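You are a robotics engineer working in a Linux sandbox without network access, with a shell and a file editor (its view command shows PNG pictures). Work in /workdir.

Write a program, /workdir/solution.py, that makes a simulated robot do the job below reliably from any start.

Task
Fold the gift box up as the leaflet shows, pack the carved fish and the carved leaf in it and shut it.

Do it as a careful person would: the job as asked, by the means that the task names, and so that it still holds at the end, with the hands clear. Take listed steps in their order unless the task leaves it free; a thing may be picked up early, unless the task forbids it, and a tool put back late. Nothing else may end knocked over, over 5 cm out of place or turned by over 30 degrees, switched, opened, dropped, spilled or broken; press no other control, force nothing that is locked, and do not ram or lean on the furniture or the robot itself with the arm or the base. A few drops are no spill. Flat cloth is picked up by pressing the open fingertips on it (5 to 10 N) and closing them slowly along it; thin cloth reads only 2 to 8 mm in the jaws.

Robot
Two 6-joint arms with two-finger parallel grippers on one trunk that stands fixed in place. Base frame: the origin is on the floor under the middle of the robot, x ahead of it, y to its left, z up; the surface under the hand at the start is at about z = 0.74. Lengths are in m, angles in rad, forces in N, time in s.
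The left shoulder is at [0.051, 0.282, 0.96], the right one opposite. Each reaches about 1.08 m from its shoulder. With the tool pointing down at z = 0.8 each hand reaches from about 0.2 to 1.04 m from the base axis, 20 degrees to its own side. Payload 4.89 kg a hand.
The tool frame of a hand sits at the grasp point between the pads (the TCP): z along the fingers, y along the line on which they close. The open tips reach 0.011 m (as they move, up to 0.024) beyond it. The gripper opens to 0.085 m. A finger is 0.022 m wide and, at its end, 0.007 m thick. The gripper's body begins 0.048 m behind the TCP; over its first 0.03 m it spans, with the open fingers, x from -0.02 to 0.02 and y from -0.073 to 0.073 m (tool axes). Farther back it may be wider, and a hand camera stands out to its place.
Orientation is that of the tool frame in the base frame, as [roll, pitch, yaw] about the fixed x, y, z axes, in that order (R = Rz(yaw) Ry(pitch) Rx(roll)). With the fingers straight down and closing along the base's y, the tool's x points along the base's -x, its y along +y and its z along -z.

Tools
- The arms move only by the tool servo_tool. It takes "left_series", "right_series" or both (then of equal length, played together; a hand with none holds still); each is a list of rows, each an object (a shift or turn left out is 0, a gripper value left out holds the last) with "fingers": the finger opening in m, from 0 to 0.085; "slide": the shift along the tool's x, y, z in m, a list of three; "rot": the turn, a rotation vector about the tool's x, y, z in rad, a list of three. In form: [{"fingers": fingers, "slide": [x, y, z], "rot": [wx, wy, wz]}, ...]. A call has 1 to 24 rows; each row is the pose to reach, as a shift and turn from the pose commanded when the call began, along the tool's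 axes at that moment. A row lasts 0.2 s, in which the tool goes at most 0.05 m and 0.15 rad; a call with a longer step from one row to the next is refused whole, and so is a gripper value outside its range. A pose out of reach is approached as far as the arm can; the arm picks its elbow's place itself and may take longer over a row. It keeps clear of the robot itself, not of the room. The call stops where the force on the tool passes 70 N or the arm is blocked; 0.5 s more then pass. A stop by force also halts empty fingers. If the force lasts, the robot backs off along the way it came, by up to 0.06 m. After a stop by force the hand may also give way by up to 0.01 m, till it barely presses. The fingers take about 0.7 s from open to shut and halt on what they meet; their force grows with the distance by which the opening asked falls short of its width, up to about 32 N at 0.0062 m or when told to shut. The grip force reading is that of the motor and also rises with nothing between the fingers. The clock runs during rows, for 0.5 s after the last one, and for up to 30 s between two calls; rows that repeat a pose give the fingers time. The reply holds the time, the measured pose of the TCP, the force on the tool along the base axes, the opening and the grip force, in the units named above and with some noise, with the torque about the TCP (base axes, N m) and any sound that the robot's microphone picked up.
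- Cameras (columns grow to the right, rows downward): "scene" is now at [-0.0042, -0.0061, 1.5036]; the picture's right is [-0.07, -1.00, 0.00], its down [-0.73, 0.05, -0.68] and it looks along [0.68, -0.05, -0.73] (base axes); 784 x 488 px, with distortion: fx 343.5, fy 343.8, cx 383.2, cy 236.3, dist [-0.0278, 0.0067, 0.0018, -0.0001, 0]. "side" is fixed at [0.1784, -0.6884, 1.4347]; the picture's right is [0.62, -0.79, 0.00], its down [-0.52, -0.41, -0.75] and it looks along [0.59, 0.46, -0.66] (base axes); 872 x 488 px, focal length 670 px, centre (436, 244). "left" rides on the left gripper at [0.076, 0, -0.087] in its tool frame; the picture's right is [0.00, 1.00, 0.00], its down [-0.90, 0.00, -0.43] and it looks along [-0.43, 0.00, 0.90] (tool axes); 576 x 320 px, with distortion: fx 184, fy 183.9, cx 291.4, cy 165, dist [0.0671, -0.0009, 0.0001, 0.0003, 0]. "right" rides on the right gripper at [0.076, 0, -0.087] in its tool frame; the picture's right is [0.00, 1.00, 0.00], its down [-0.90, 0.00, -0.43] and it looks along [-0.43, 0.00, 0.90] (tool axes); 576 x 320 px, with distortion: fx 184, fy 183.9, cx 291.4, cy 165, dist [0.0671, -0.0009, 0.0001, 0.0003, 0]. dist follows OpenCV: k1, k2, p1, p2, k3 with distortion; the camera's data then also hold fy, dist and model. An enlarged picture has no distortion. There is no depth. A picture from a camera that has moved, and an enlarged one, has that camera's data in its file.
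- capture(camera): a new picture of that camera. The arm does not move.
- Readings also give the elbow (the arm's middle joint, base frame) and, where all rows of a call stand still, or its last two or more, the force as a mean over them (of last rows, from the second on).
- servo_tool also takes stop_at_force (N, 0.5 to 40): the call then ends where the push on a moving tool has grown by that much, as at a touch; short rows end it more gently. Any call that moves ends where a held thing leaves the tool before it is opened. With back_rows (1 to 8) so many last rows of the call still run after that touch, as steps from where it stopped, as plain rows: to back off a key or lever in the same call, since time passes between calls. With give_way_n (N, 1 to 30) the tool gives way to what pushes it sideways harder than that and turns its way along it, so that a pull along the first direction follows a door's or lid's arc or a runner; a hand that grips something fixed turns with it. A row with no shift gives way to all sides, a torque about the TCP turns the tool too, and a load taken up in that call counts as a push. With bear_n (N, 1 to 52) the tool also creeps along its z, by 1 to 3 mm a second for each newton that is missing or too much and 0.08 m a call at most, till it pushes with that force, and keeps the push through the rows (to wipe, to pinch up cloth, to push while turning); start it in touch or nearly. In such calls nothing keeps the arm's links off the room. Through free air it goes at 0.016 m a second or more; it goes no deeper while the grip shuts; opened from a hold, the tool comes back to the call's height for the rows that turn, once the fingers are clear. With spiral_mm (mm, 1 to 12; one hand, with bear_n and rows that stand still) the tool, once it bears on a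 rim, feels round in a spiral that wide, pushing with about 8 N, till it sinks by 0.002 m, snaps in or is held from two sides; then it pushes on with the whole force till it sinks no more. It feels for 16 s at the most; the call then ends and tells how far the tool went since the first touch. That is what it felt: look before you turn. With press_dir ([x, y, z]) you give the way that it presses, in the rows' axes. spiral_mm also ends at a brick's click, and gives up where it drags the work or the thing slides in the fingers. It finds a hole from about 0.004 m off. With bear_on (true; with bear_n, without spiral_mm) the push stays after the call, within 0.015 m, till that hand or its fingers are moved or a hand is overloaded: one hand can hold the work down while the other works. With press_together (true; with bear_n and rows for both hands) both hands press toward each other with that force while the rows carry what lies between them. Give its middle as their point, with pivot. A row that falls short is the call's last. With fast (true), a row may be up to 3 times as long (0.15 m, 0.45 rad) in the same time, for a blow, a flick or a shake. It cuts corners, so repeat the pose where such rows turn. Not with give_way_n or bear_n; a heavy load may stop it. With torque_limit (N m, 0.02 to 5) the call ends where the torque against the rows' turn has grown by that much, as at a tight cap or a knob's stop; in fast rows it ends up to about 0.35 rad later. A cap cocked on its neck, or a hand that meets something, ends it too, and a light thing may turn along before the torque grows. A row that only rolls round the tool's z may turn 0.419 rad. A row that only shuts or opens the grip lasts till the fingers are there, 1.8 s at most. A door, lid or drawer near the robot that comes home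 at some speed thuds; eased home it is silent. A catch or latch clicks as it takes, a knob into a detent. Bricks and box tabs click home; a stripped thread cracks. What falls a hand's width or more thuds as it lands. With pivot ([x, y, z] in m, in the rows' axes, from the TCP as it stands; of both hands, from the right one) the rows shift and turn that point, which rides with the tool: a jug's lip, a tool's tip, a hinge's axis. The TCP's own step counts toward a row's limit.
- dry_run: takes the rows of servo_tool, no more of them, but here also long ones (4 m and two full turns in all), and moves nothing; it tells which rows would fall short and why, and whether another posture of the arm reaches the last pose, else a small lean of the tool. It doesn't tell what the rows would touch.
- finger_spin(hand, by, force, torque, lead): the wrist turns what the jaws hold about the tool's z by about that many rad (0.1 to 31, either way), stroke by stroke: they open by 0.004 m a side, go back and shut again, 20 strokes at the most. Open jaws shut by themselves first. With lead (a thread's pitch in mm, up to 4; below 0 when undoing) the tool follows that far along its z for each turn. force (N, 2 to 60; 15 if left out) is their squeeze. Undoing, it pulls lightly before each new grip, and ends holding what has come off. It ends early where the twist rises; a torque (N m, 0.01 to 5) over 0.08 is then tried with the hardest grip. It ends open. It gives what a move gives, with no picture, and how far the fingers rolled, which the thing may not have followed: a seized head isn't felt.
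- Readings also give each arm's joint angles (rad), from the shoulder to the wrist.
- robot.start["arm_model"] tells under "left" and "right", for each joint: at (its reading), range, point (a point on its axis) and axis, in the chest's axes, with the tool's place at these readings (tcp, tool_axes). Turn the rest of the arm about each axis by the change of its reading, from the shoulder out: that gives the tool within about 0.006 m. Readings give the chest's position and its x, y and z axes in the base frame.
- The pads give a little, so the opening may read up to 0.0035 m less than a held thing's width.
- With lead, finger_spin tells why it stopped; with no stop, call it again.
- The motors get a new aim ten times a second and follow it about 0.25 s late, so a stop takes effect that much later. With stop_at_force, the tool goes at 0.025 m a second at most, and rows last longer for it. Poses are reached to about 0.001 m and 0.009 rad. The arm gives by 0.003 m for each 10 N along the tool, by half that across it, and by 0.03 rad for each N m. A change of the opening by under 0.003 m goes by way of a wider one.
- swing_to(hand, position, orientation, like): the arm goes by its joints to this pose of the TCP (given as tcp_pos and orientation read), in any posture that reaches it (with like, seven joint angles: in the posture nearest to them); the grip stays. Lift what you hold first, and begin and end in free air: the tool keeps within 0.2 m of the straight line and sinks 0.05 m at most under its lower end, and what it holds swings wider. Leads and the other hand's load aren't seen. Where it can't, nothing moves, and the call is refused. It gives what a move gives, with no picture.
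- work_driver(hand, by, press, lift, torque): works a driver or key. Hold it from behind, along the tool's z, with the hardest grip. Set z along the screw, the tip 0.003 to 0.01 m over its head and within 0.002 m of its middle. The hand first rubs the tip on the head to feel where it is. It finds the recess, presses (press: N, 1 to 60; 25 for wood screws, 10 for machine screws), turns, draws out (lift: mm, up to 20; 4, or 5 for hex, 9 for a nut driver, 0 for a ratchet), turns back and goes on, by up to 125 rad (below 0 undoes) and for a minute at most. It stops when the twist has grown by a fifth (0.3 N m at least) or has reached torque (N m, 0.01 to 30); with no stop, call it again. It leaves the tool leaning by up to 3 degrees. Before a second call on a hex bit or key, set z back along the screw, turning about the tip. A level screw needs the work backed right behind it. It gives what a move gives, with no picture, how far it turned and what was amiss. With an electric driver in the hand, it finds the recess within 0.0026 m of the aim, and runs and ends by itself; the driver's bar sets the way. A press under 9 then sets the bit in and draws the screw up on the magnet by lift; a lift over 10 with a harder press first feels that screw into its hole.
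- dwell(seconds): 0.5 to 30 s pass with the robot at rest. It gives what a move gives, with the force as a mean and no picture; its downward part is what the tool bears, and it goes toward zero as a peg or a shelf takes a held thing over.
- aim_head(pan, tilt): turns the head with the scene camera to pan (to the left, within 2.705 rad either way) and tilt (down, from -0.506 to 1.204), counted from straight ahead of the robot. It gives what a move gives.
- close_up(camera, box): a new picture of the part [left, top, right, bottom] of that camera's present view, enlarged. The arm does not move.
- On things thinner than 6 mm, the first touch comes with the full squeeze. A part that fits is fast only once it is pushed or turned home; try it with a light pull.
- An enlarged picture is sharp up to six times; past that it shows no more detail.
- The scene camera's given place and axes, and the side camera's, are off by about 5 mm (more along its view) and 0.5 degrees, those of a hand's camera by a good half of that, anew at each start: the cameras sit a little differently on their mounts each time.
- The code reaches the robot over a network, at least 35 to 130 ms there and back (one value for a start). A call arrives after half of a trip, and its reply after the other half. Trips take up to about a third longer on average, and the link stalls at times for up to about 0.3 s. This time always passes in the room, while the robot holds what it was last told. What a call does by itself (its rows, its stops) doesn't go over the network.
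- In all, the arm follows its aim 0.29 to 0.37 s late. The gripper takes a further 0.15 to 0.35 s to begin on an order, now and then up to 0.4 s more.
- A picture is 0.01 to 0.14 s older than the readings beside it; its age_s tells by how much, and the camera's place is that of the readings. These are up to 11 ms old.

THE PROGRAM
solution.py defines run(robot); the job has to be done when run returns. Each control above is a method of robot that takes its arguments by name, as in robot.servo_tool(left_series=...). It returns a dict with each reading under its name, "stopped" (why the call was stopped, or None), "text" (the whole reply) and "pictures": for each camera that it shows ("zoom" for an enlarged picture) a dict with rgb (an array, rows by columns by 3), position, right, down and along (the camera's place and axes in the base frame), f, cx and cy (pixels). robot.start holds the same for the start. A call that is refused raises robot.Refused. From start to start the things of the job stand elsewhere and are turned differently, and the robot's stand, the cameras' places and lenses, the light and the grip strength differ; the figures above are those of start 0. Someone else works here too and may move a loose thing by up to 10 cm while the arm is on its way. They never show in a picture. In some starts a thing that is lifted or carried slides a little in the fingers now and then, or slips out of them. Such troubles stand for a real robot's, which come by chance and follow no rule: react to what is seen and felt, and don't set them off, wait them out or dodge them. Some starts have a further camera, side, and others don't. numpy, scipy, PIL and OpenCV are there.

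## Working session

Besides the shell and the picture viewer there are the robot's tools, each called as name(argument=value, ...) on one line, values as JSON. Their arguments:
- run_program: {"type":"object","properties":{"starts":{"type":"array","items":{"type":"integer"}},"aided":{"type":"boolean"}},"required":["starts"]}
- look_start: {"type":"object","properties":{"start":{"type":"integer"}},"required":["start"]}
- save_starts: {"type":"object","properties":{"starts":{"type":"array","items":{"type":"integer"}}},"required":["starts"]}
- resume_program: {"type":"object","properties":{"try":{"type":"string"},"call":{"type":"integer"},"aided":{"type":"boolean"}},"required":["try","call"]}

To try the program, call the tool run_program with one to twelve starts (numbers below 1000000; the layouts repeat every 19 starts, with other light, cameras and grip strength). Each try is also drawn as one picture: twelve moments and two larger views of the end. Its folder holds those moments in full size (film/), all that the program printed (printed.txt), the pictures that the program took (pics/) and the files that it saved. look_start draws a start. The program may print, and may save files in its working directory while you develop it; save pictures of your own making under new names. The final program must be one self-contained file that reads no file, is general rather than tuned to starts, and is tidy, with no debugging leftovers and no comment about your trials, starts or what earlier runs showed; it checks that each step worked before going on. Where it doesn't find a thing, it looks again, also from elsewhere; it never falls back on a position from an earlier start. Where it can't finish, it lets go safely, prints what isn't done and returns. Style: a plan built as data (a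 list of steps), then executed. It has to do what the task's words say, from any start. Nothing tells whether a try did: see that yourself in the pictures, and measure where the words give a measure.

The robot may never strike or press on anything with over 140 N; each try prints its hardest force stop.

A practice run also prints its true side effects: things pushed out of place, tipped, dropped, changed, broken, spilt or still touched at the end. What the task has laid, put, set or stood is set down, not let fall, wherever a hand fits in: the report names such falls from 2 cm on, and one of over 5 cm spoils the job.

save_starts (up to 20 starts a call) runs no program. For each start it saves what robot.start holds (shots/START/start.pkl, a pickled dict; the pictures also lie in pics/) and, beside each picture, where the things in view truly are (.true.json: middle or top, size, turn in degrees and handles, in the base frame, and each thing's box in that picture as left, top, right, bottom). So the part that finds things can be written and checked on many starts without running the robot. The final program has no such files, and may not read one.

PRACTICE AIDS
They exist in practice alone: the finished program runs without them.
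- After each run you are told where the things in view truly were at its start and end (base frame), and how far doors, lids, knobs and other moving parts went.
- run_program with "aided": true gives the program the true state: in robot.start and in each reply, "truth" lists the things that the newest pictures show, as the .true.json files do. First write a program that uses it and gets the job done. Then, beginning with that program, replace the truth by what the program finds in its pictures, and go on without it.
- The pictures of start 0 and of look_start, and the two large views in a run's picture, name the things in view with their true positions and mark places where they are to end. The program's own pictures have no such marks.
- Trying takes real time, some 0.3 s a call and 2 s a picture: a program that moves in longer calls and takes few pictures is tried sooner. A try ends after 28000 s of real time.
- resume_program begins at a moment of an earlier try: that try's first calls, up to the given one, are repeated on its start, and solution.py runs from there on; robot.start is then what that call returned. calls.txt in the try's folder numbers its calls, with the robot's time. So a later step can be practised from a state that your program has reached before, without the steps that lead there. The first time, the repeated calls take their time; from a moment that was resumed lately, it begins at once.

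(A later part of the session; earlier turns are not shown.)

```bash
cd /workdir && ls && wc -l src/*.py && cat src/a_base.py
```

```text
L
arm2.py
bak
build.py
col.py
dev_head.py
dev_tail.py
devlib.py
e1.py
e2.py
e_lid_flatten.bak
ed.py
geo0.py
kin.py
lib.py
mont.py
pics
r1.py
reach.py
rect.py
routes.pkl
runs
shots
sim.py
solution.py
src
start0
t1.py
t2.py
t3.py
t4.py
tr.py
  208 src/a_base.py
  236 src/b_see.py
  184 src/c_place.py
  172 src/d_fold.py
  111 src/e_lid.py
  121 src/f_pack.py
  104 src/g_shut.py
   46 src/z_main.py
 1182 total
"""Fold the gift box as its leaflet shows, pack the carved fish and leaf, and shut it.

Lengths are in mm and angles in degrees; they are converted where the robot is called.
The box frame has its origin on the table under the middle of the box's floor, with x
toward its right side, y toward its lid and z up.
"""
import re
from collections import namedtuple
from itertools import takewhile

import cv2
import numpy as np
from scipy import ndimage, optimize, stats
from scipy.spatial.transform import Rotation

EX, EY, EZ = np.eye(3)
HANDS = ("left", "right")
SIGN = {"left": -1, "right": 1}
OTHER = {"left": "right", "right": "left"}

TABLE_Z = 740.0
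PAD_HALF = 11.0         # half the width of a fingertip
PAD_THICK = 7.0
FULL_GAP = 85.0

Pose = namedtuple("Pose", "p R gap")


class StepFailed(Exception):
    """A step did not have the result that it should have."""


def require(condition, trouble):
    if not condition:
        raise StepFailed(trouble)


# ---------------------------------------------------------------- geometry

def unit(v):
    return np.asarray(v, float) / np.linalg.norm(v)


def turn(axis, degrees):
    return Rotation.from_rotvec(unit(axis) * np.radians(degrees)).as_matrix()


def sin(degrees):
    return np.sin(np.radians(degrees))


def cos(degrees):
    return np.cos(np.radians(degrees))


def wrap(degrees):
    return (degrees + 180) % 360 - 180


def span(first, last, step):
    """Evenly spaced values from first to last, at most step apart."""
    return np.linspace(first, last, int(np.ceil(abs(last - first) / step)) + 1)


def pointing_down(heading):
    """Tool axes with the fingers straight down and the hand camera toward heading."""
    return turn(EZ, heading) @ np.diag([1.0, -1.0, -1.0])


def tip_reach(gap):
    """How far the fingertips stand beyond the TCP; they swing on links as they open."""
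    return np.sqrt(57.5 ** 2 - (gap / 2 - 5.7) ** 2) - 33.1


def tip_pose(point, R, gap=0.0, corner=(0.0, 0.0)):
    """The pose that puts a point of the fingertips' end plane (tool x, y) at point."""
    return Pose(np.asarray(point, float) - R @ [corner[0], corner[1], tip_reach(gap)], R, gap)


def raised(pose, by):
    return pose._replace(p=pose.p + by * EZ)


class Frame:
    """An upright frame: a place and a turn about the vertical."""

    def __init__(self, origin, yaw):
        self.origin, self.yaw, self.R = np.array(origin, float), float(yaw), turn(EZ, yaw)

    def world(self, points):
        return self.origin + np.asarray(points, float) @ self.R.T

    def local(self, points):
        return (np.asarray(points, float) - self.origin) @ self.R

    def shifted(self, by):
        return Frame(self.world(by), self.yaw)

    def pose(self, point, R, gap=0.0, corner=(0.0, 0.0)):
        return tip_pose(self.world(point), self.R @ R, gap, corner)


# ---------------------------------------------------------------- arms

class Arms:
    """Plays absolute poses through servo_tool and keeps the newest readings."""

    def __init__(self, robot):
        self.robot = robot
        self.reply = robot.start
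        self.heard = ""
        self.aim = {hand: self.measured(hand) for hand in HANDS}

    def measured(self, hand):
        R = Rotation.from_euler("xyz", self.reply[hand + "_orientation"]).as_matrix()
        return Pose(1000 * np.array(self.reply[hand + "_tcp_pos"]), R, min(self.gap(hand), FULL_GAP))

    def gap(self, hand):
        return 1000 * self.reply[hand + "_finger_gap"]

    def tip(self, hand, corner=(0.0, 0.0)):
        pose = self.measured(hand)
        return pose.p + pose.R @ [corner[0], corner[1], tip_reach(pose.gap)]

    def force(self, hand):
        return np.array(self.reply.get(hand + "_mean force", self.reply[hand + "_wrist_force"]))

    def move(self, hand, poses, **options):
        self.move_both({hand: poses}, **options)

    def move_both(self, paths, step=40.0, settle=0, carrying=False):
        """Go through the poses, at most step mm a row, then stand still for settle rows."""
        rows = self._rows(paths, step)
        rows += rows[-1:] * settle
        while rows:
            count = int(np.ceil(len(rows) / np.ceil(len(rows) / 24)))
            stop = self._play(rows[:count])
            if not stop:
                rows = rows[count:]
            elif "left the tool" in stop and not carrying:      # card sliding out of a loose pinch
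                done = min(int(re.search(r"row (\d+)", stop).group(1)), len(rows) - 1)
                rows = self._rows({hand: [row[hand] for row in rows[done:]] for hand in paths}, step)
            else:
                raise StepFailed("a move was " + stop)

    def feel(self, hand, poses, newtons, step=3.0):
        """Go slowly through the poses; tell whether the hand was stopped on the way."""
        return bool(self._play(self._rows({hand: poses}, step), stop_at_force=newtons))

    def _play(self, rows, **options):
        series = {hand + "_series": [self._relative(hand, row[hand]) for row in rows] for hand in rows[0]}
        self.reply = self.robot.servo_tool(**series, **options)
        self.aim.update(rows[-1])
        self.heard += self.reply["text"]
        if self.reply["stopped"]:
            for hand in HANDS:
                self.take_aim(hand)
        return self.reply["stopped"]

    def take_aim(self, hand):
        """The robot has changed its commanded pose by itself; go on from where the hand is."""
        self.aim[hand] = self.measured(hand)._replace(gap=self.aim[hand].gap)

    def press(self, hand, direction, newtons, reach=12.0):
        """Creep along direction until the hand pushes that hard; give the way that it went."""
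        gone = 0.0
        for _ in range(12):
            lacking = newtons + self.force(hand) @ direction
            if abs(lacking) < 0.15 * newtons:
                return gone
            step = min(lacking / 2.8, 3.0)
            gone += step
            if gone > reach:
                break
            self.move(hand, [self.aim[hand]._replace(p=self.aim[hand].p + step * direction)], settle=2)
        raise StepFailed(f"the {hand} hand did not feel what it should press on")

    def set_gap(self, hand, gap, settle=0):
        self.move(hand, [self.aim[hand]._replace(gap=gap)], settle=settle)

    def travel(self, goals, height, **options):
        """Take the hands up until their tips are that high over the table, across, and down to their goals."""
        def lifted(pose):
            return raised(pose, max(0, TABLE_Z + height - pose.p[2] - pose.R[2, 2] * tip_reach(pose.gap)))
        self.move_both({hand: [lifted(self.aim[hand]), lifted(goal), goal] for hand, goal in goals.items()}, **options)

    def _rows(self, paths, step):
        rows, last = [], {hand: self.aim[hand] for hand in paths}
        for i in range(max(map(len, paths.values()))):
            goal = {hand: path[min(i, len(path) - 1)] for hand, path in paths.items()}
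            shift = {hand: goal[hand].p - last[hand].p for hand in paths}
            spin = {hand: Rotation.from_matrix(goal[hand].R @ last[hand].R.T).as_rotvec() for hand in paths}
            count = max(1, *(int(np.ceil(max(np.linalg.norm(shift[hand]) / step,
                                             np.linalg.norm(spin[hand]) / 0.145))) for hand in paths))
            for part in np.arange(1, count + 1) / count:
                rows.append({hand: Pose(last[hand].p + part * shift[hand],
                                        Rotation.from_rotvec(part * spin[hand]).as_matrix() @ last[hand].R,
                                        goal[hand].gap) for hand in paths})
            last = goal
        return rows

    def _relative(self, hand, pose):
        aim = self.aim[hand]
        return {"slide": ((pose.p - aim.p) @ aim.R / 1000).tolist(),
                "rot": Rotation.from_matrix(aim.R.T @ pose.R).as_rotvec().tolist(),
                "fingers": float(np.clip(pose.gap, 0, FULL_GAP)) / 1000}
```

```bash
cd /workdir && cat src/b_see.py
```

```text
# ---------------------------------------------------------------- the shape of the box

CARD, MID = 3.0, 1.5    # thickness of the card and height of its creases
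SIDE_X, WALL_Y, EAR_Y, WING_X, BLANK_X = 86.5, 66.5, 63.3, 82.3, 131.8
WALL, LID = 45.0, 123.0
OVERHANG_Y = 92.0       # from the table's edge to the middle of the box while it is folded

Panel = namedtuple("Panel", "parent way outline")       # the outline begins on the crease


def strip(y0, x0, y1, x1):
    return [(x0, y0), (x1, y1), (-x1, y1), (-x0, y0)]


PANELS = {
    "floor": Panel(None, EY, strip(-WALL_Y, SIDE_X, WALL_Y, SIDE_X)),
    "front wall": Panel("floor", -EY, strip(-WALL_Y, 88, -111.6, 88)),
    "wall top": Panel("front wall", -EY, strip(-111.6, 84, -118.4, 84)),
    "inner wall": Panel("wall top", -EY, strip(-118.4, 81.5, -161.6, 81.5)),
    "back wall": Panel("floor", EY, strip(WALL_Y, SIDE_X, 111.5, SIDE_X)),
    "lid": Panel("back wall", EY, strip(111.5, WING_X, 234.5, WING_X)),
    "flap": Panel("lid", EY, strip(234.5, 77, 271.5, 65.5)),
}
for side, s in SIGN.items():
    for name, parent, way, outline in (
            ("side", "floor", s * EX, [(SIDE_X, -EAR_Y), (BLANK_X, -EAR_Y), (BLANK_X, EAR_Y), (SIDE_X, EAR_Y)]),
            ("front ear", side + " side", -EY, [(90, -EAR_Y), (130, -EAR_Y), (130, -101), (120, -121.3), (90, -121.3)]),
            ("back ear", side + " side", EY, [(90, EAR_Y), (130, EAR_Y), (130, 96), (120, 115), (90, 115)]),
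            ("tab", "inner wall", -EY, [(31, -161.6), (31, -164.6), (65, -164.6), (65, -161.6)]),
            ("wing", "lid", s * EX, [(WING_X, 118.5), (97, 125), (107, 137.5), (119.3, 159), (119.3, 214), (WING_X, 228)])):
        PANELS[f"{side} {name}"] = Panel(parent, way, [(s * x, y) for x, y in outline])


def creases(name):
    """The creases between a panel and the floor, each named after the panel that it carries."""
    return [name] + creases(PANELS[name].parent) if PANELS[name].parent else []


def slabs(folds):
    """The corners of every panel in the box frame when the creases are bent by these angles."""
    result = []
    for name, panel in PANELS.items():
        corners = np.array([(x, y, z) for x, y in panel.outline for z in (0, CARD)], float)
        for crease in creases(name):
            pivot = (*PANELS[crease].outline[0], MID)
            corners = (corners - pivot) @ turn(np.cross(PANELS[crease].way, EZ), folds.get(crease, 0)).T + pivot
        result.append(corners)
    return result


def painted(shape, point_sets):
    """A mask of the convex hulls of these sets of (column, row) points."""
    mask = np.zeros(shape, np.uint8)
    for points in point_sets:
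        cv2.fillConvexPoly(mask, cv2.convexHull(np.round(16 * points).astype(np.int32)), 1, shift=4)
    return mask


def sampled(image, pixels):
    return ndimage.map_coordinates(image.astype(np.float32), [pixels[..., 1], pixels[..., 0]], order=1)


# ---------------------------------------------------------------- seeing

MOUNT_DOUBT = {"scene": (4, 4, 6, 0.4, 0.4, 0.4), "left": (2, 2, 3, 0.2, 0.2, 0.2), "right": (2, 2, 3, 0.2, 0.2, 0.2)}


class View:
    """A picture. Its hues, red and blue, are in per cent against green and counted from the table's."""

    def __init__(self, eyes, camera, picture):
        self.eyes, self.camera, self.picture = eyes, camera, picture
        logs = 100 * np.log(cv2.GaussianBlur(picture["rgb"].astype(np.float32), (0, 0), 0.8) + 4)
        hues = np.dstack([logs[..., 0] - logs[..., 1], logs[..., 2] - logs[..., 1], logs[..., 1]])
        green = (hues[..., 0] < -13) & (hues[..., 1] < -2) & (hues[..., 2] > 400)
        if green.mean() > 0.03:
            eyes.table_hues[camera] = np.median(hues[green], axis=0)
        red, blue, light = np.moveaxis(hues - eyes.table_hues[camera], 2, 0)
        lit, warm, purple = light > -110, red - blue, red + blue
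        self.red, self.light, self.shape = red, light, red.shape
        self.table = lit & (red < 11) & (abs(blue) < 9)
        self.grey = ~self.table & (warm < 24)
        self.board = self.grey & (light > -50)
        self.card = lit & (red > 25) & (red < 55) & (blue < -8) & (purple > 8) & (purple < 30)
        self.carving = {"fish": (light > -25) & (warm > 24) & (warm < 45) & (purple > 8) & (purple < 27),
                        "leaf": lit & (warm > 33) & (warm < 78) & (purple > 28) & (purple < 55)}

    def project(self, points, mount=None):
        """Pixels of these points; mount is the shift and turn by which the camera is off its given place."""
        lens, mount = self.picture, self.eyes.mounts[self.camera] if mount is None else mount
        seen = (points - 1000 * np.array(lens["position"])) @ np.array([lens["right"], lens["down"], lens["along"]]).T
        seen = (seen - mount[:3]) @ Rotation.from_rotvec(mount[3:], degrees=True).as_matrix()
        x, y = (np.clip(seen[..., i] / np.maximum(seen[..., 2], 1), -3, 3) for i in (0, 1))
        k1, k2, p1, p2, k3 = lens.get("dist", np.zeros(5))
        r2 = x * x + y * y
        radial = 1 + r2 * (k1 + r2 * (k2 + r2 * k3))
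        u = x * radial + 2 * p1 * x * y + p2 * (r2 + 2 * x * x)
        v = y * radial + 2 * p2 * x * y + p1 * (r2 + 2 * y * y)
        return np.stack([lens["cx"] + lens["f"] * u, lens["cy"] + lens.get("fy", lens["f"]) * v], -1) - 0.5

    def outline(self, box, folds):
        """Silhouette points of the panels that are flat or square, and the way out of it in the picture."""
        panels = slabs(folds)
        pixels = [self.project(box.world(corners)) for corners in panels]
        points, normals = [], []
        for name, corners, at in zip(PANELS, panels, pixels):
            if any(folds.get(crease, 0) % 90 for crease in creases(name)):
                continue
            hull = cv2.convexHull(at.astype(np.float32), returnPoints=False)[:, 0]
            for a, b in zip(hull, np.roll(hull, -1)):
                count = int(np.linalg.norm(corners[b] - corners[a]) / 5)
                if count > 1 and np.linalg.norm(at[b] - at[a]) > 4:
                    points += list(np.linspace(corners[a], corners[b], count + 1)[1:-1])
                    normals += [unit((at[b] - at[a])[::-1] * (1, -1))] * (count - 1)
        points, normals = np.array(points), np.array(normals)
        free = sampled(1 - painted(self.shape, pixels), self.project(box.world(points)) + 4 * normals) > 0.9
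        return points[free], normals[free]

    def edges(self, box, folds, reach):
        """Silhouette points, their normals, and the pixels within reach at which the card ends.

        It gives way to the table's hue or, beyond the table, to something darker.
        """
        points, normals = self.outline(box, folds)
        steps = np.arange(-reach - 3, reach + 4)
        pixels = self.project(box.world(points))
        card, table, red, light = (sampled(image, pixels[:, None] + steps[:, None] * normals[:, None])
                                   for image in (self.card, self.table, self.red, self.light))
        on_table, darker = table[:, 5:] > 0.5, (light[:, :-5] - light[:, 5:] > 25) & (points[:, 1:2] < -OVERHANG_Y)
        halfway = (light[:, :-5] + light[:, 5:]) / 2
        before = np.where(on_table, red[:, 2:-3] - 18.5, light[:, 2:-3] - halfway)
        after = np.where(on_table, red[:, 3:-2] - 18.5, light[:, 3:-2] - halfway)
        crossing = (card[:, :-5] > 0.5) & (on_table | darker) & (before > 0) & (after <= 0)
        offsets = np.where(crossing, steps[2:-3] + before / np.maximum(before - after, 1e-3), np.inf)
        offset = offsets[np.arange(len(points)), abs(offsets).argmin(axis=1)]
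        found = np.isfinite(offset)
        return points[found], normals[found], pixels[found] + offset[found, None] * normals[found]

    def agreement(self, box, folds):
        """Pixels of card less pixels of table within the silhouette."""
        inside = painted(self.shape, [self.project(box.world(corners)) for corners in slabs(folds)]) > 0
        return int(self.card[inside].sum()) - int(self.table[inside].sum())


class Chart:
    """A square grid on a level plane; its columns run along the base's x and its rows along y."""

    def __init__(self, middle, radius, cell):
        self.cell, self.corner = cell, np.asarray(middle, float) - (radius, radius, 0)
        steps = np.arange(0, 2 * radius + cell / 2, cell)
        self.points = self.corner + np.dstack([*np.meshgrid(steps, steps), np.zeros((len(steps),) * 2)])

    def of(self, view, image):
        return sampled(image, view.project(self.points))

    def read(self, values, points):
        return sampled(values, (points - self.corner)[..., :2] / self.cell)

    def match(self, values, pattern, yaws, border):
        """The frame at which pattern(yaw), a list of convex pieces, best covers the positive values."""
        best = (-np.inf, None)
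        for yaw in yaws:
            pieces = [piece[:, :2] / self.cell for piece in pattern(yaw)]
            half = int(max(abs(piece).max() for piece in pieces)) + border + 1
            inside = painted((2 * half + 1,) * 2, [piece + half for piece in pieces])
            stencil = 2.0 * inside - ndimage.binary_dilation(inside, iterations=border)
            scores = cv2.filter2D(values, -1, stencil / abs(stencil).sum(), borderType=cv2.BORDER_CONSTANT)
            if scores.max() > best[0]:
                best = scores.max(), Frame(self.points.reshape(-1, 3)[scores.argmax()], yaw)
        return best


class Eyes:
    """Takes the pictures, fits the box to them and learns how the cameras sit on their mounts."""

    def __init__(self, robot):
        self.robot = robot
        self.mounts = {camera: np.zeros(6) for camera in MOUNT_DOUBT}
        self.table_hues = {camera: np.array([-22.0, -11.0, 490.0]) for camera in MOUNT_DOUBT}
        self.overview = None

    def look(self, camera):
        view = View(self, camera, self.robot.capture(camera=camera)["pictures"][camera])
        if camera == "scene":
            self.overview = view
        return view

    def close_up(self, points):
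        """An enlarged picture from the head that takes in these points."""
        whole = self.overview or self.look("scene")
        pixels, size = whole.project(np.asarray(points, float)), np.array(whole.shape[::-1])
        half = size * np.clip((np.ptp(pixels, axis=0) / size).max(), 1 / 6, 1) / 2
        middle = np.clip((pixels.min(axis=0) + pixels.max(axis=0)) / 2, half, size - half)
        reply = self.robot.close_up(camera="scene", box=[*map(float, middle - half), *map(float, middle + half)])
        return View(self, "scene", reply["pictures"]["zoom"])

    def search(self, view, folds, near, radius, yaws):
        """Where the box roughly is, by its silhouette as the camera casts it on the table; and how surely."""
        eye = 1000 * np.array(view.picture["position"]) - near

        def cast(yaw):
            turned = [corners @ turn(EZ, yaw).T for corners in slabs(folds)]
            return [eye + (corners - eye) * eye[2] / (eye[2] - corners[:, 2:]) for corners in turned]
        chart = Chart(near, radius, 4)
        return chart.match(chart.of(view, view.card) - chart.of(view, view.table), cast, yaws, 5)

    def fit(self, views, box, folds, reaches=(16, 8, 4, 3)):
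        """Fit the box to its edges in the views; give it with the length of edge, in mm, that fits in each.

        Views from several cameras also tell how these sit on their mounts.
        """
        cameras = sorted({view.camera for view in views})
        doubt = {camera: np.array(MOUNT_DOUBT[camera]) for camera in cameras} if len(cameras) > 1 else {}

        def unpack(values):
            mounts = {camera: doubt[camera] * row for camera, row in zip(doubt, values[3:].reshape(-1, 6))}
            return Frame((values[0], values[1], TABLE_Z), values[2]), mounts

        def misses(values):
            frame, mounts = unpack(values)
            return [((view.project(frame.world(points), mounts.get(view.camera)) - pixels) * normals).sum(axis=1)
                    for view, (points, normals, pixels) in zip(views, edges)]

        def costs(values, scale):
            miss = np.concatenate(misses(values))
            return np.concatenate([miss / np.sqrt(1 + (miss / scale) ** 2) ** 0.9, (values[:3] - guess) / 30, 2 * values[3:]])
        guess = np.array([*box.origin[:2], box.yaw])
        values = np.concatenate([guess] + [self.mounts[camera] / doubt[camera] for camera in doubt])
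        for reach in reaches:
            edges = [view.edges(box, folds, reach) for view in views]
            values = optimize.least_squares(costs, values, args=(reach / 3,), max_nfev=25).x
            box, mounts = unpack(values)
            self.mounts.update(mounts)
        return box, [5 * int((abs(miss) < 1.5).sum()) for miss in misses(values)]
```

```bash
cd /workdir && cat src/c_place.py
```

```text
# ---------------------------------------------------------------- bringing the blank to the table's edge

SHOULDER = {"left": np.array([60.0, 420.0]), "right": np.array([60.0, -420.0])}
REACH = 880.0           # from the shoulder, with the fingers pointing down
TABLE_RIM = 12.0        # bare wood between the table's edge and its green top
CAGE_GAP = 50.0


class Table:
    """The table as the head sees it: a frame on its near edge, and the room around the things on it."""

    def __init__(self, view, box):
        self.chart = chart = Chart((750, 0, TABLE_Z), 600, 4)
        green = ndimage.binary_opening(chart.of(view, view.table) > 0.5, iterations=2)
        rows = np.flatnonzero(green.sum(axis=1) > 30)
        if len(rows) < 50:
            raise StepFailed("the table is not seen")
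        edge = chart.points[rows, green[rows].argmax(axis=1)]
        slope, offset = stats.siegelslopes(edge[:, 0], edge[:, 1])
        self.frame = Frame((offset - chart.cell / 2 - TABLE_RIM, 0, TABLE_Z), -90 - np.degrees(np.arctan(slope)))
        blank = painted(green.shape, [(box.world(corners) - chart.corner)[:, :2] / chart.cell for corners in slabs({})])
        taken = ~green & ~ndimage.binary_dilation(blank) & (self.frame.local(chart.points)[..., 1] > TABLE_RIM + 6)
        taken = ndimage.binary_opening(taken, np.ones((4, 4)))
        labels = ndimage.label(ndimage.binary_opening(taken & (chart.of(view, view.grey) > 0.5)))[0]
        tall = (labels > 0) & (np.bincount(labels.ravel())[labels] * chart.cell ** 2 > 40000)   # leaflet and walls
        self.room, self.headroom = (chart.cell * (ndimage.distance_transform_edt(~mask) - ndimage.distance_transform_edt(mask))
                                    for mask in (taken, tall))

    def route(self, box):
        """Frames through which the blank slides, clear of all else, to where it is best folded."""
        step = np.array([10.0, 10.0, 5.0])
        first = np.array([-100, OVERHANG_Y - 50, -180])
        x, y, twist = first[:, None, None, None] + step[:, None, None, None] * np.indices((56, 42, 72))

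        def at(u, v):
            return self.frame.world(np.stack([x + u * cos(twist) - v * sin(twist), y + u * sin(twist) + v * cos(twist), 0 * x], -1))

        def lack(values, spots, wanted):
            return np.maximum(wanted - np.min([self.chart.read(values, at(*spot)) for spot in spots], axis=0), 0)
        half = [(30, -165), (81, -162), (122, -120), (132, -80), (150, -35), (150, 0), (150, 35), (132, 65), (130, 98),
                (122, 130), (119, 165), (119, 214), (92, 245), (66, 272), (22, 272)]
        hands = [(-BLANK_X - PAD_HALF, 0), (BLANK_X + PAD_HALF, 0)]
        facing = np.where(cos(twist) > 0, 1, -1)
        faults = [lack(self.room, half + [(-u, v) for u, v in half], 24), lack(self.headroom, hands, 115),
                  np.maximum(60 - (y + 55 * cos(twist)), 0), np.maximum(150 * abs(sin(twist)) + 15 - y, 0)]
        faults += [np.maximum(np.linalg.norm(at(SIGN[hand] * facing * 150, 0)[..., :2] - SHOULDER[hand], axis=-1) - REACH, 0)
                   for hand in HANDS]
        toll = 0.2 + sum((fault / 6) ** 2 for fault in faults)

        fingers = [(s * u, v) for s in (-1, 1) for u, v in ((190, -80), (160, -30), (160, 20), (190, 80), (190, 115), (160, 160), (160, 230))]
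        wrists = [(s * u, v) for s in (-1, 1) for u, v in ((230, 0), (230, 75), (130, 200))]
        unease = (abs(x - 30) / 4 + 3 * abs(twist) + 3 * toll
                  + (lack(self.room, fingers, 8) / 1.5) ** 2 + (lack(self.headroom, wrists, 70) / 6) ** 2)
        way = np.where((abs(y - OVERHANG_Y) < 1) & (abs(twist) < 11), unease, np.inf)
        toll[[0, -1]] = toll[:, [0, -1]] = np.inf
        offsets = np.indices((3, 3, 3)).reshape(3, -1).T - 1
        lengths = np.linalg.norm(offsets, axis=1)
        for _ in range(90):
            way = np.minimum(way, toll + ndimage.grey_erosion(way, structure=-lengths.reshape(3, 3, 3), mode="wrap"))

        start = (np.array([*self.frame.local(box.origin)[:2], wrap(box.yaw - self.frame.yaw)]) - first) / step
        nodes = [np.clip(np.round(start).astype(int), (1, 1, 0), np.array(way.shape) - (2, 2, 0))]
        while True:
            here = tuple(nodes[-1] % way.shape)
            onward = way[tuple(((nodes[-1] + offsets) % way.shape).T)] + lengths + toll[here]
            if onward.min() > way[here] + 1e-6:
                break
            nodes.append(nodes[-1] + offsets[onward.argmin()])
        path = ndimage.uniform_filter1d(np.array([start] * 3 + nodes[1:] + nodes[-1:] * 3), 5, axis=0, mode="nearest")
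        return [Frame(self.frame.world((u, v, 0)), self.frame.yaw + angle) for u, v, angle in first + step * path]


def outward(hand):
    """Fingers down and closing along the box's y, the camera on the hand's own side."""
    return pointing_down(90 - 90 * SIGN[hand])


def park(job, hands=HANDS, height=150):
    """Take the hands out of the head's view of the table."""
    job.arms.travel({hand: tip_pose((470, -SIGN[hand] * 420, TABLE_Z + 250), pointing_down(180), FULL_GAP)
                     for hand in hands}, height, step=48)


def find_blank(job):
    """Give the table as it is now, and find the blank from the head or else from a hand."""
    park(job)
    for camera in ("scene", "right", "left"):
        view = job.eyes.look(camera)
        sureness, box = job.eyes.search(view, {}, np.array([720, -100, TABLE_Z]), 500, range(0, 360, 5))
        if sureness > 0.6:
            job.box = job.eyes.fit([view], box, {}, (6, 3, 2))[0]
            return Table(job.eyes.overview, job.box)
    raise StepFailed("the blank is not seen")


def survey(job, views=()):
    """Fit the blank to pictures from both hands and the head; tell whether it lies still, where it was."""
    eyes = job.eyes
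    views = [*views, eyes.look("left"), eyes.look("right"), eyes.close_up(surroundings(job.box))]
    mounts = dict(eyes.mounts)
    box, lengths = eyes.fit(views, job.box, {}, (20, 10, 5, 3, 3))
    note(job, f'survey {lengths} {eyes.mounts}', box=box)
    if min(lengths[:-1]) < 200 or lengths[-1] < 350:
        eyes.mounts = mounts
        return False
    job.box = box
    return True


def surroundings(box, margin=30):
    return box.world([(x * (BLANK_X + margin), y, z) for x in (-1, 1)
                      for y, z in ((-165 - margin, 0), (272 + margin, 0), (200 + margin, 130))])


class Cage:
    """Both hands at the blank's side edges, two fingertips each, for as much of a route as the arms can follow."""

    def __init__(self, table, route):
        def leg(facing):
            return list(takewhile(lambda frame: facing * cos(frame.yaw - table.frame.yaw) > -0.06, route))

        def room(y):
            fingers, knuckles = (route[0].world([(x, y + v, 0) for x in (-160, -145, 145, 160) for v in (-half, half)])
                                 for half in (32, 70))
            return min(*table.chart.read(table.room, fingers), *table.chart.read(table.headroom, knuckles) - 20, 20)
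        self.facing = max((1, -1), key=lambda facing: len(leg(facing)))
        self.frames = leg(self.facing)
        self.y = max((0, 8, -8, 16, -16), key=room)
        self.heading = {}
        for hand in HANDS:
            heading = 90 - 90 * SIGN[hand] * self.facing
            beyond_wrist = max(cos(frame.yaw + heading) for frame in self.frames) > 0.7
            self.heading[hand] = heading + 180 * beyond_wrist

    def poses(self, frame, x, z, gap=CAGE_GAP):
        return {hand: frame.pose((SIGN[hand] * self.facing * (x + PAD_HALF), self.y, z), pointing_down(self.heading[hand]), gap)
                for hand in HANDS}

    def follow(self, arms, stations, **options):
        arms.move_both({hand: [self.poses(*station)[hand] for station in stations] for hand in HANDS}, **options)

    def slide(self, job):
        """Slide the blank along the frames; tell whether the fingers had it between them."""
        arms, box, wide, tight = job.arms, job.box, BLANK_X + 8, BLANK_X - 2.3
        self.follow(arms, [(box, wide, z) for z in (40, 12, 6, 3, 0.5)], settle=2)
        note(job, 'down', HANDS)
        caged = all(arms.force(hand)[2] < 4.5 for hand in HANDS)
        if caged:
            self.follow(arms, [(box, tight, 0.5)], step=3, settle=2)
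            note(job, 'caged', HANDS)
            caged = self.facing * (arms.force("right") - arms.force("left")) @ box.R[:, 0] > 2.5
        if caged:
            self.follow(arms, [(frame, tight, 0.5) for frame in self.frames], settle=2)
            job.box = self.frames[-1]
            note(job, 'moved', HANDS, look=True)
        self.follow(arms, [(job.box, wide - 2, z) for z in (0.5, 20)] + [(job.box, wide, 120, FULL_GAP)], settle=1)
        return caged


def bring_blank(job):
    """Slide and turn the blank until its front flaps reach over the table's edge, where a finger gets under them."""
    arms = job.arms
    for _ in range(8):
        table = find_blank(job)
        cage = Cage(table, table.route(job.box))
        arms.travel(cage.poses(job.box, BLANK_X + 8, 120, FULL_GAP), 120, step=48, settle=1)
        if not survey(job):
            continue
        job.table = table = Table(job.eyes.overview, job.box)
        route = table.route(job.box)
        rough, cage = cage, Cage(table, route)
        if (rough.facing, rough.heading) != (cage.facing, cage.heading) or not cage.slide(job) or len(cage.frames) < len(route):
            continue
        views = [job.eyes.look(hand) for hand in HANDS]
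        for swing in (0, 65):
            arms.move_both({hand: [job.box.pose((SIGN[hand] * 150, 0, 120), pointing_down(-90 - swing * cos(cage.heading[hand])), FULL_GAP)]
                            for hand in HANDS}, settle=1)
            if not swing:
                views += [job.eyes.look(hand) for hand in HANDS]
        if survey(job, views) and np.linalg.norm(route[-1].local(job.box.origin)) < 11:
            return
    raise StepFailed("the blank does not come to the table's edge")
```

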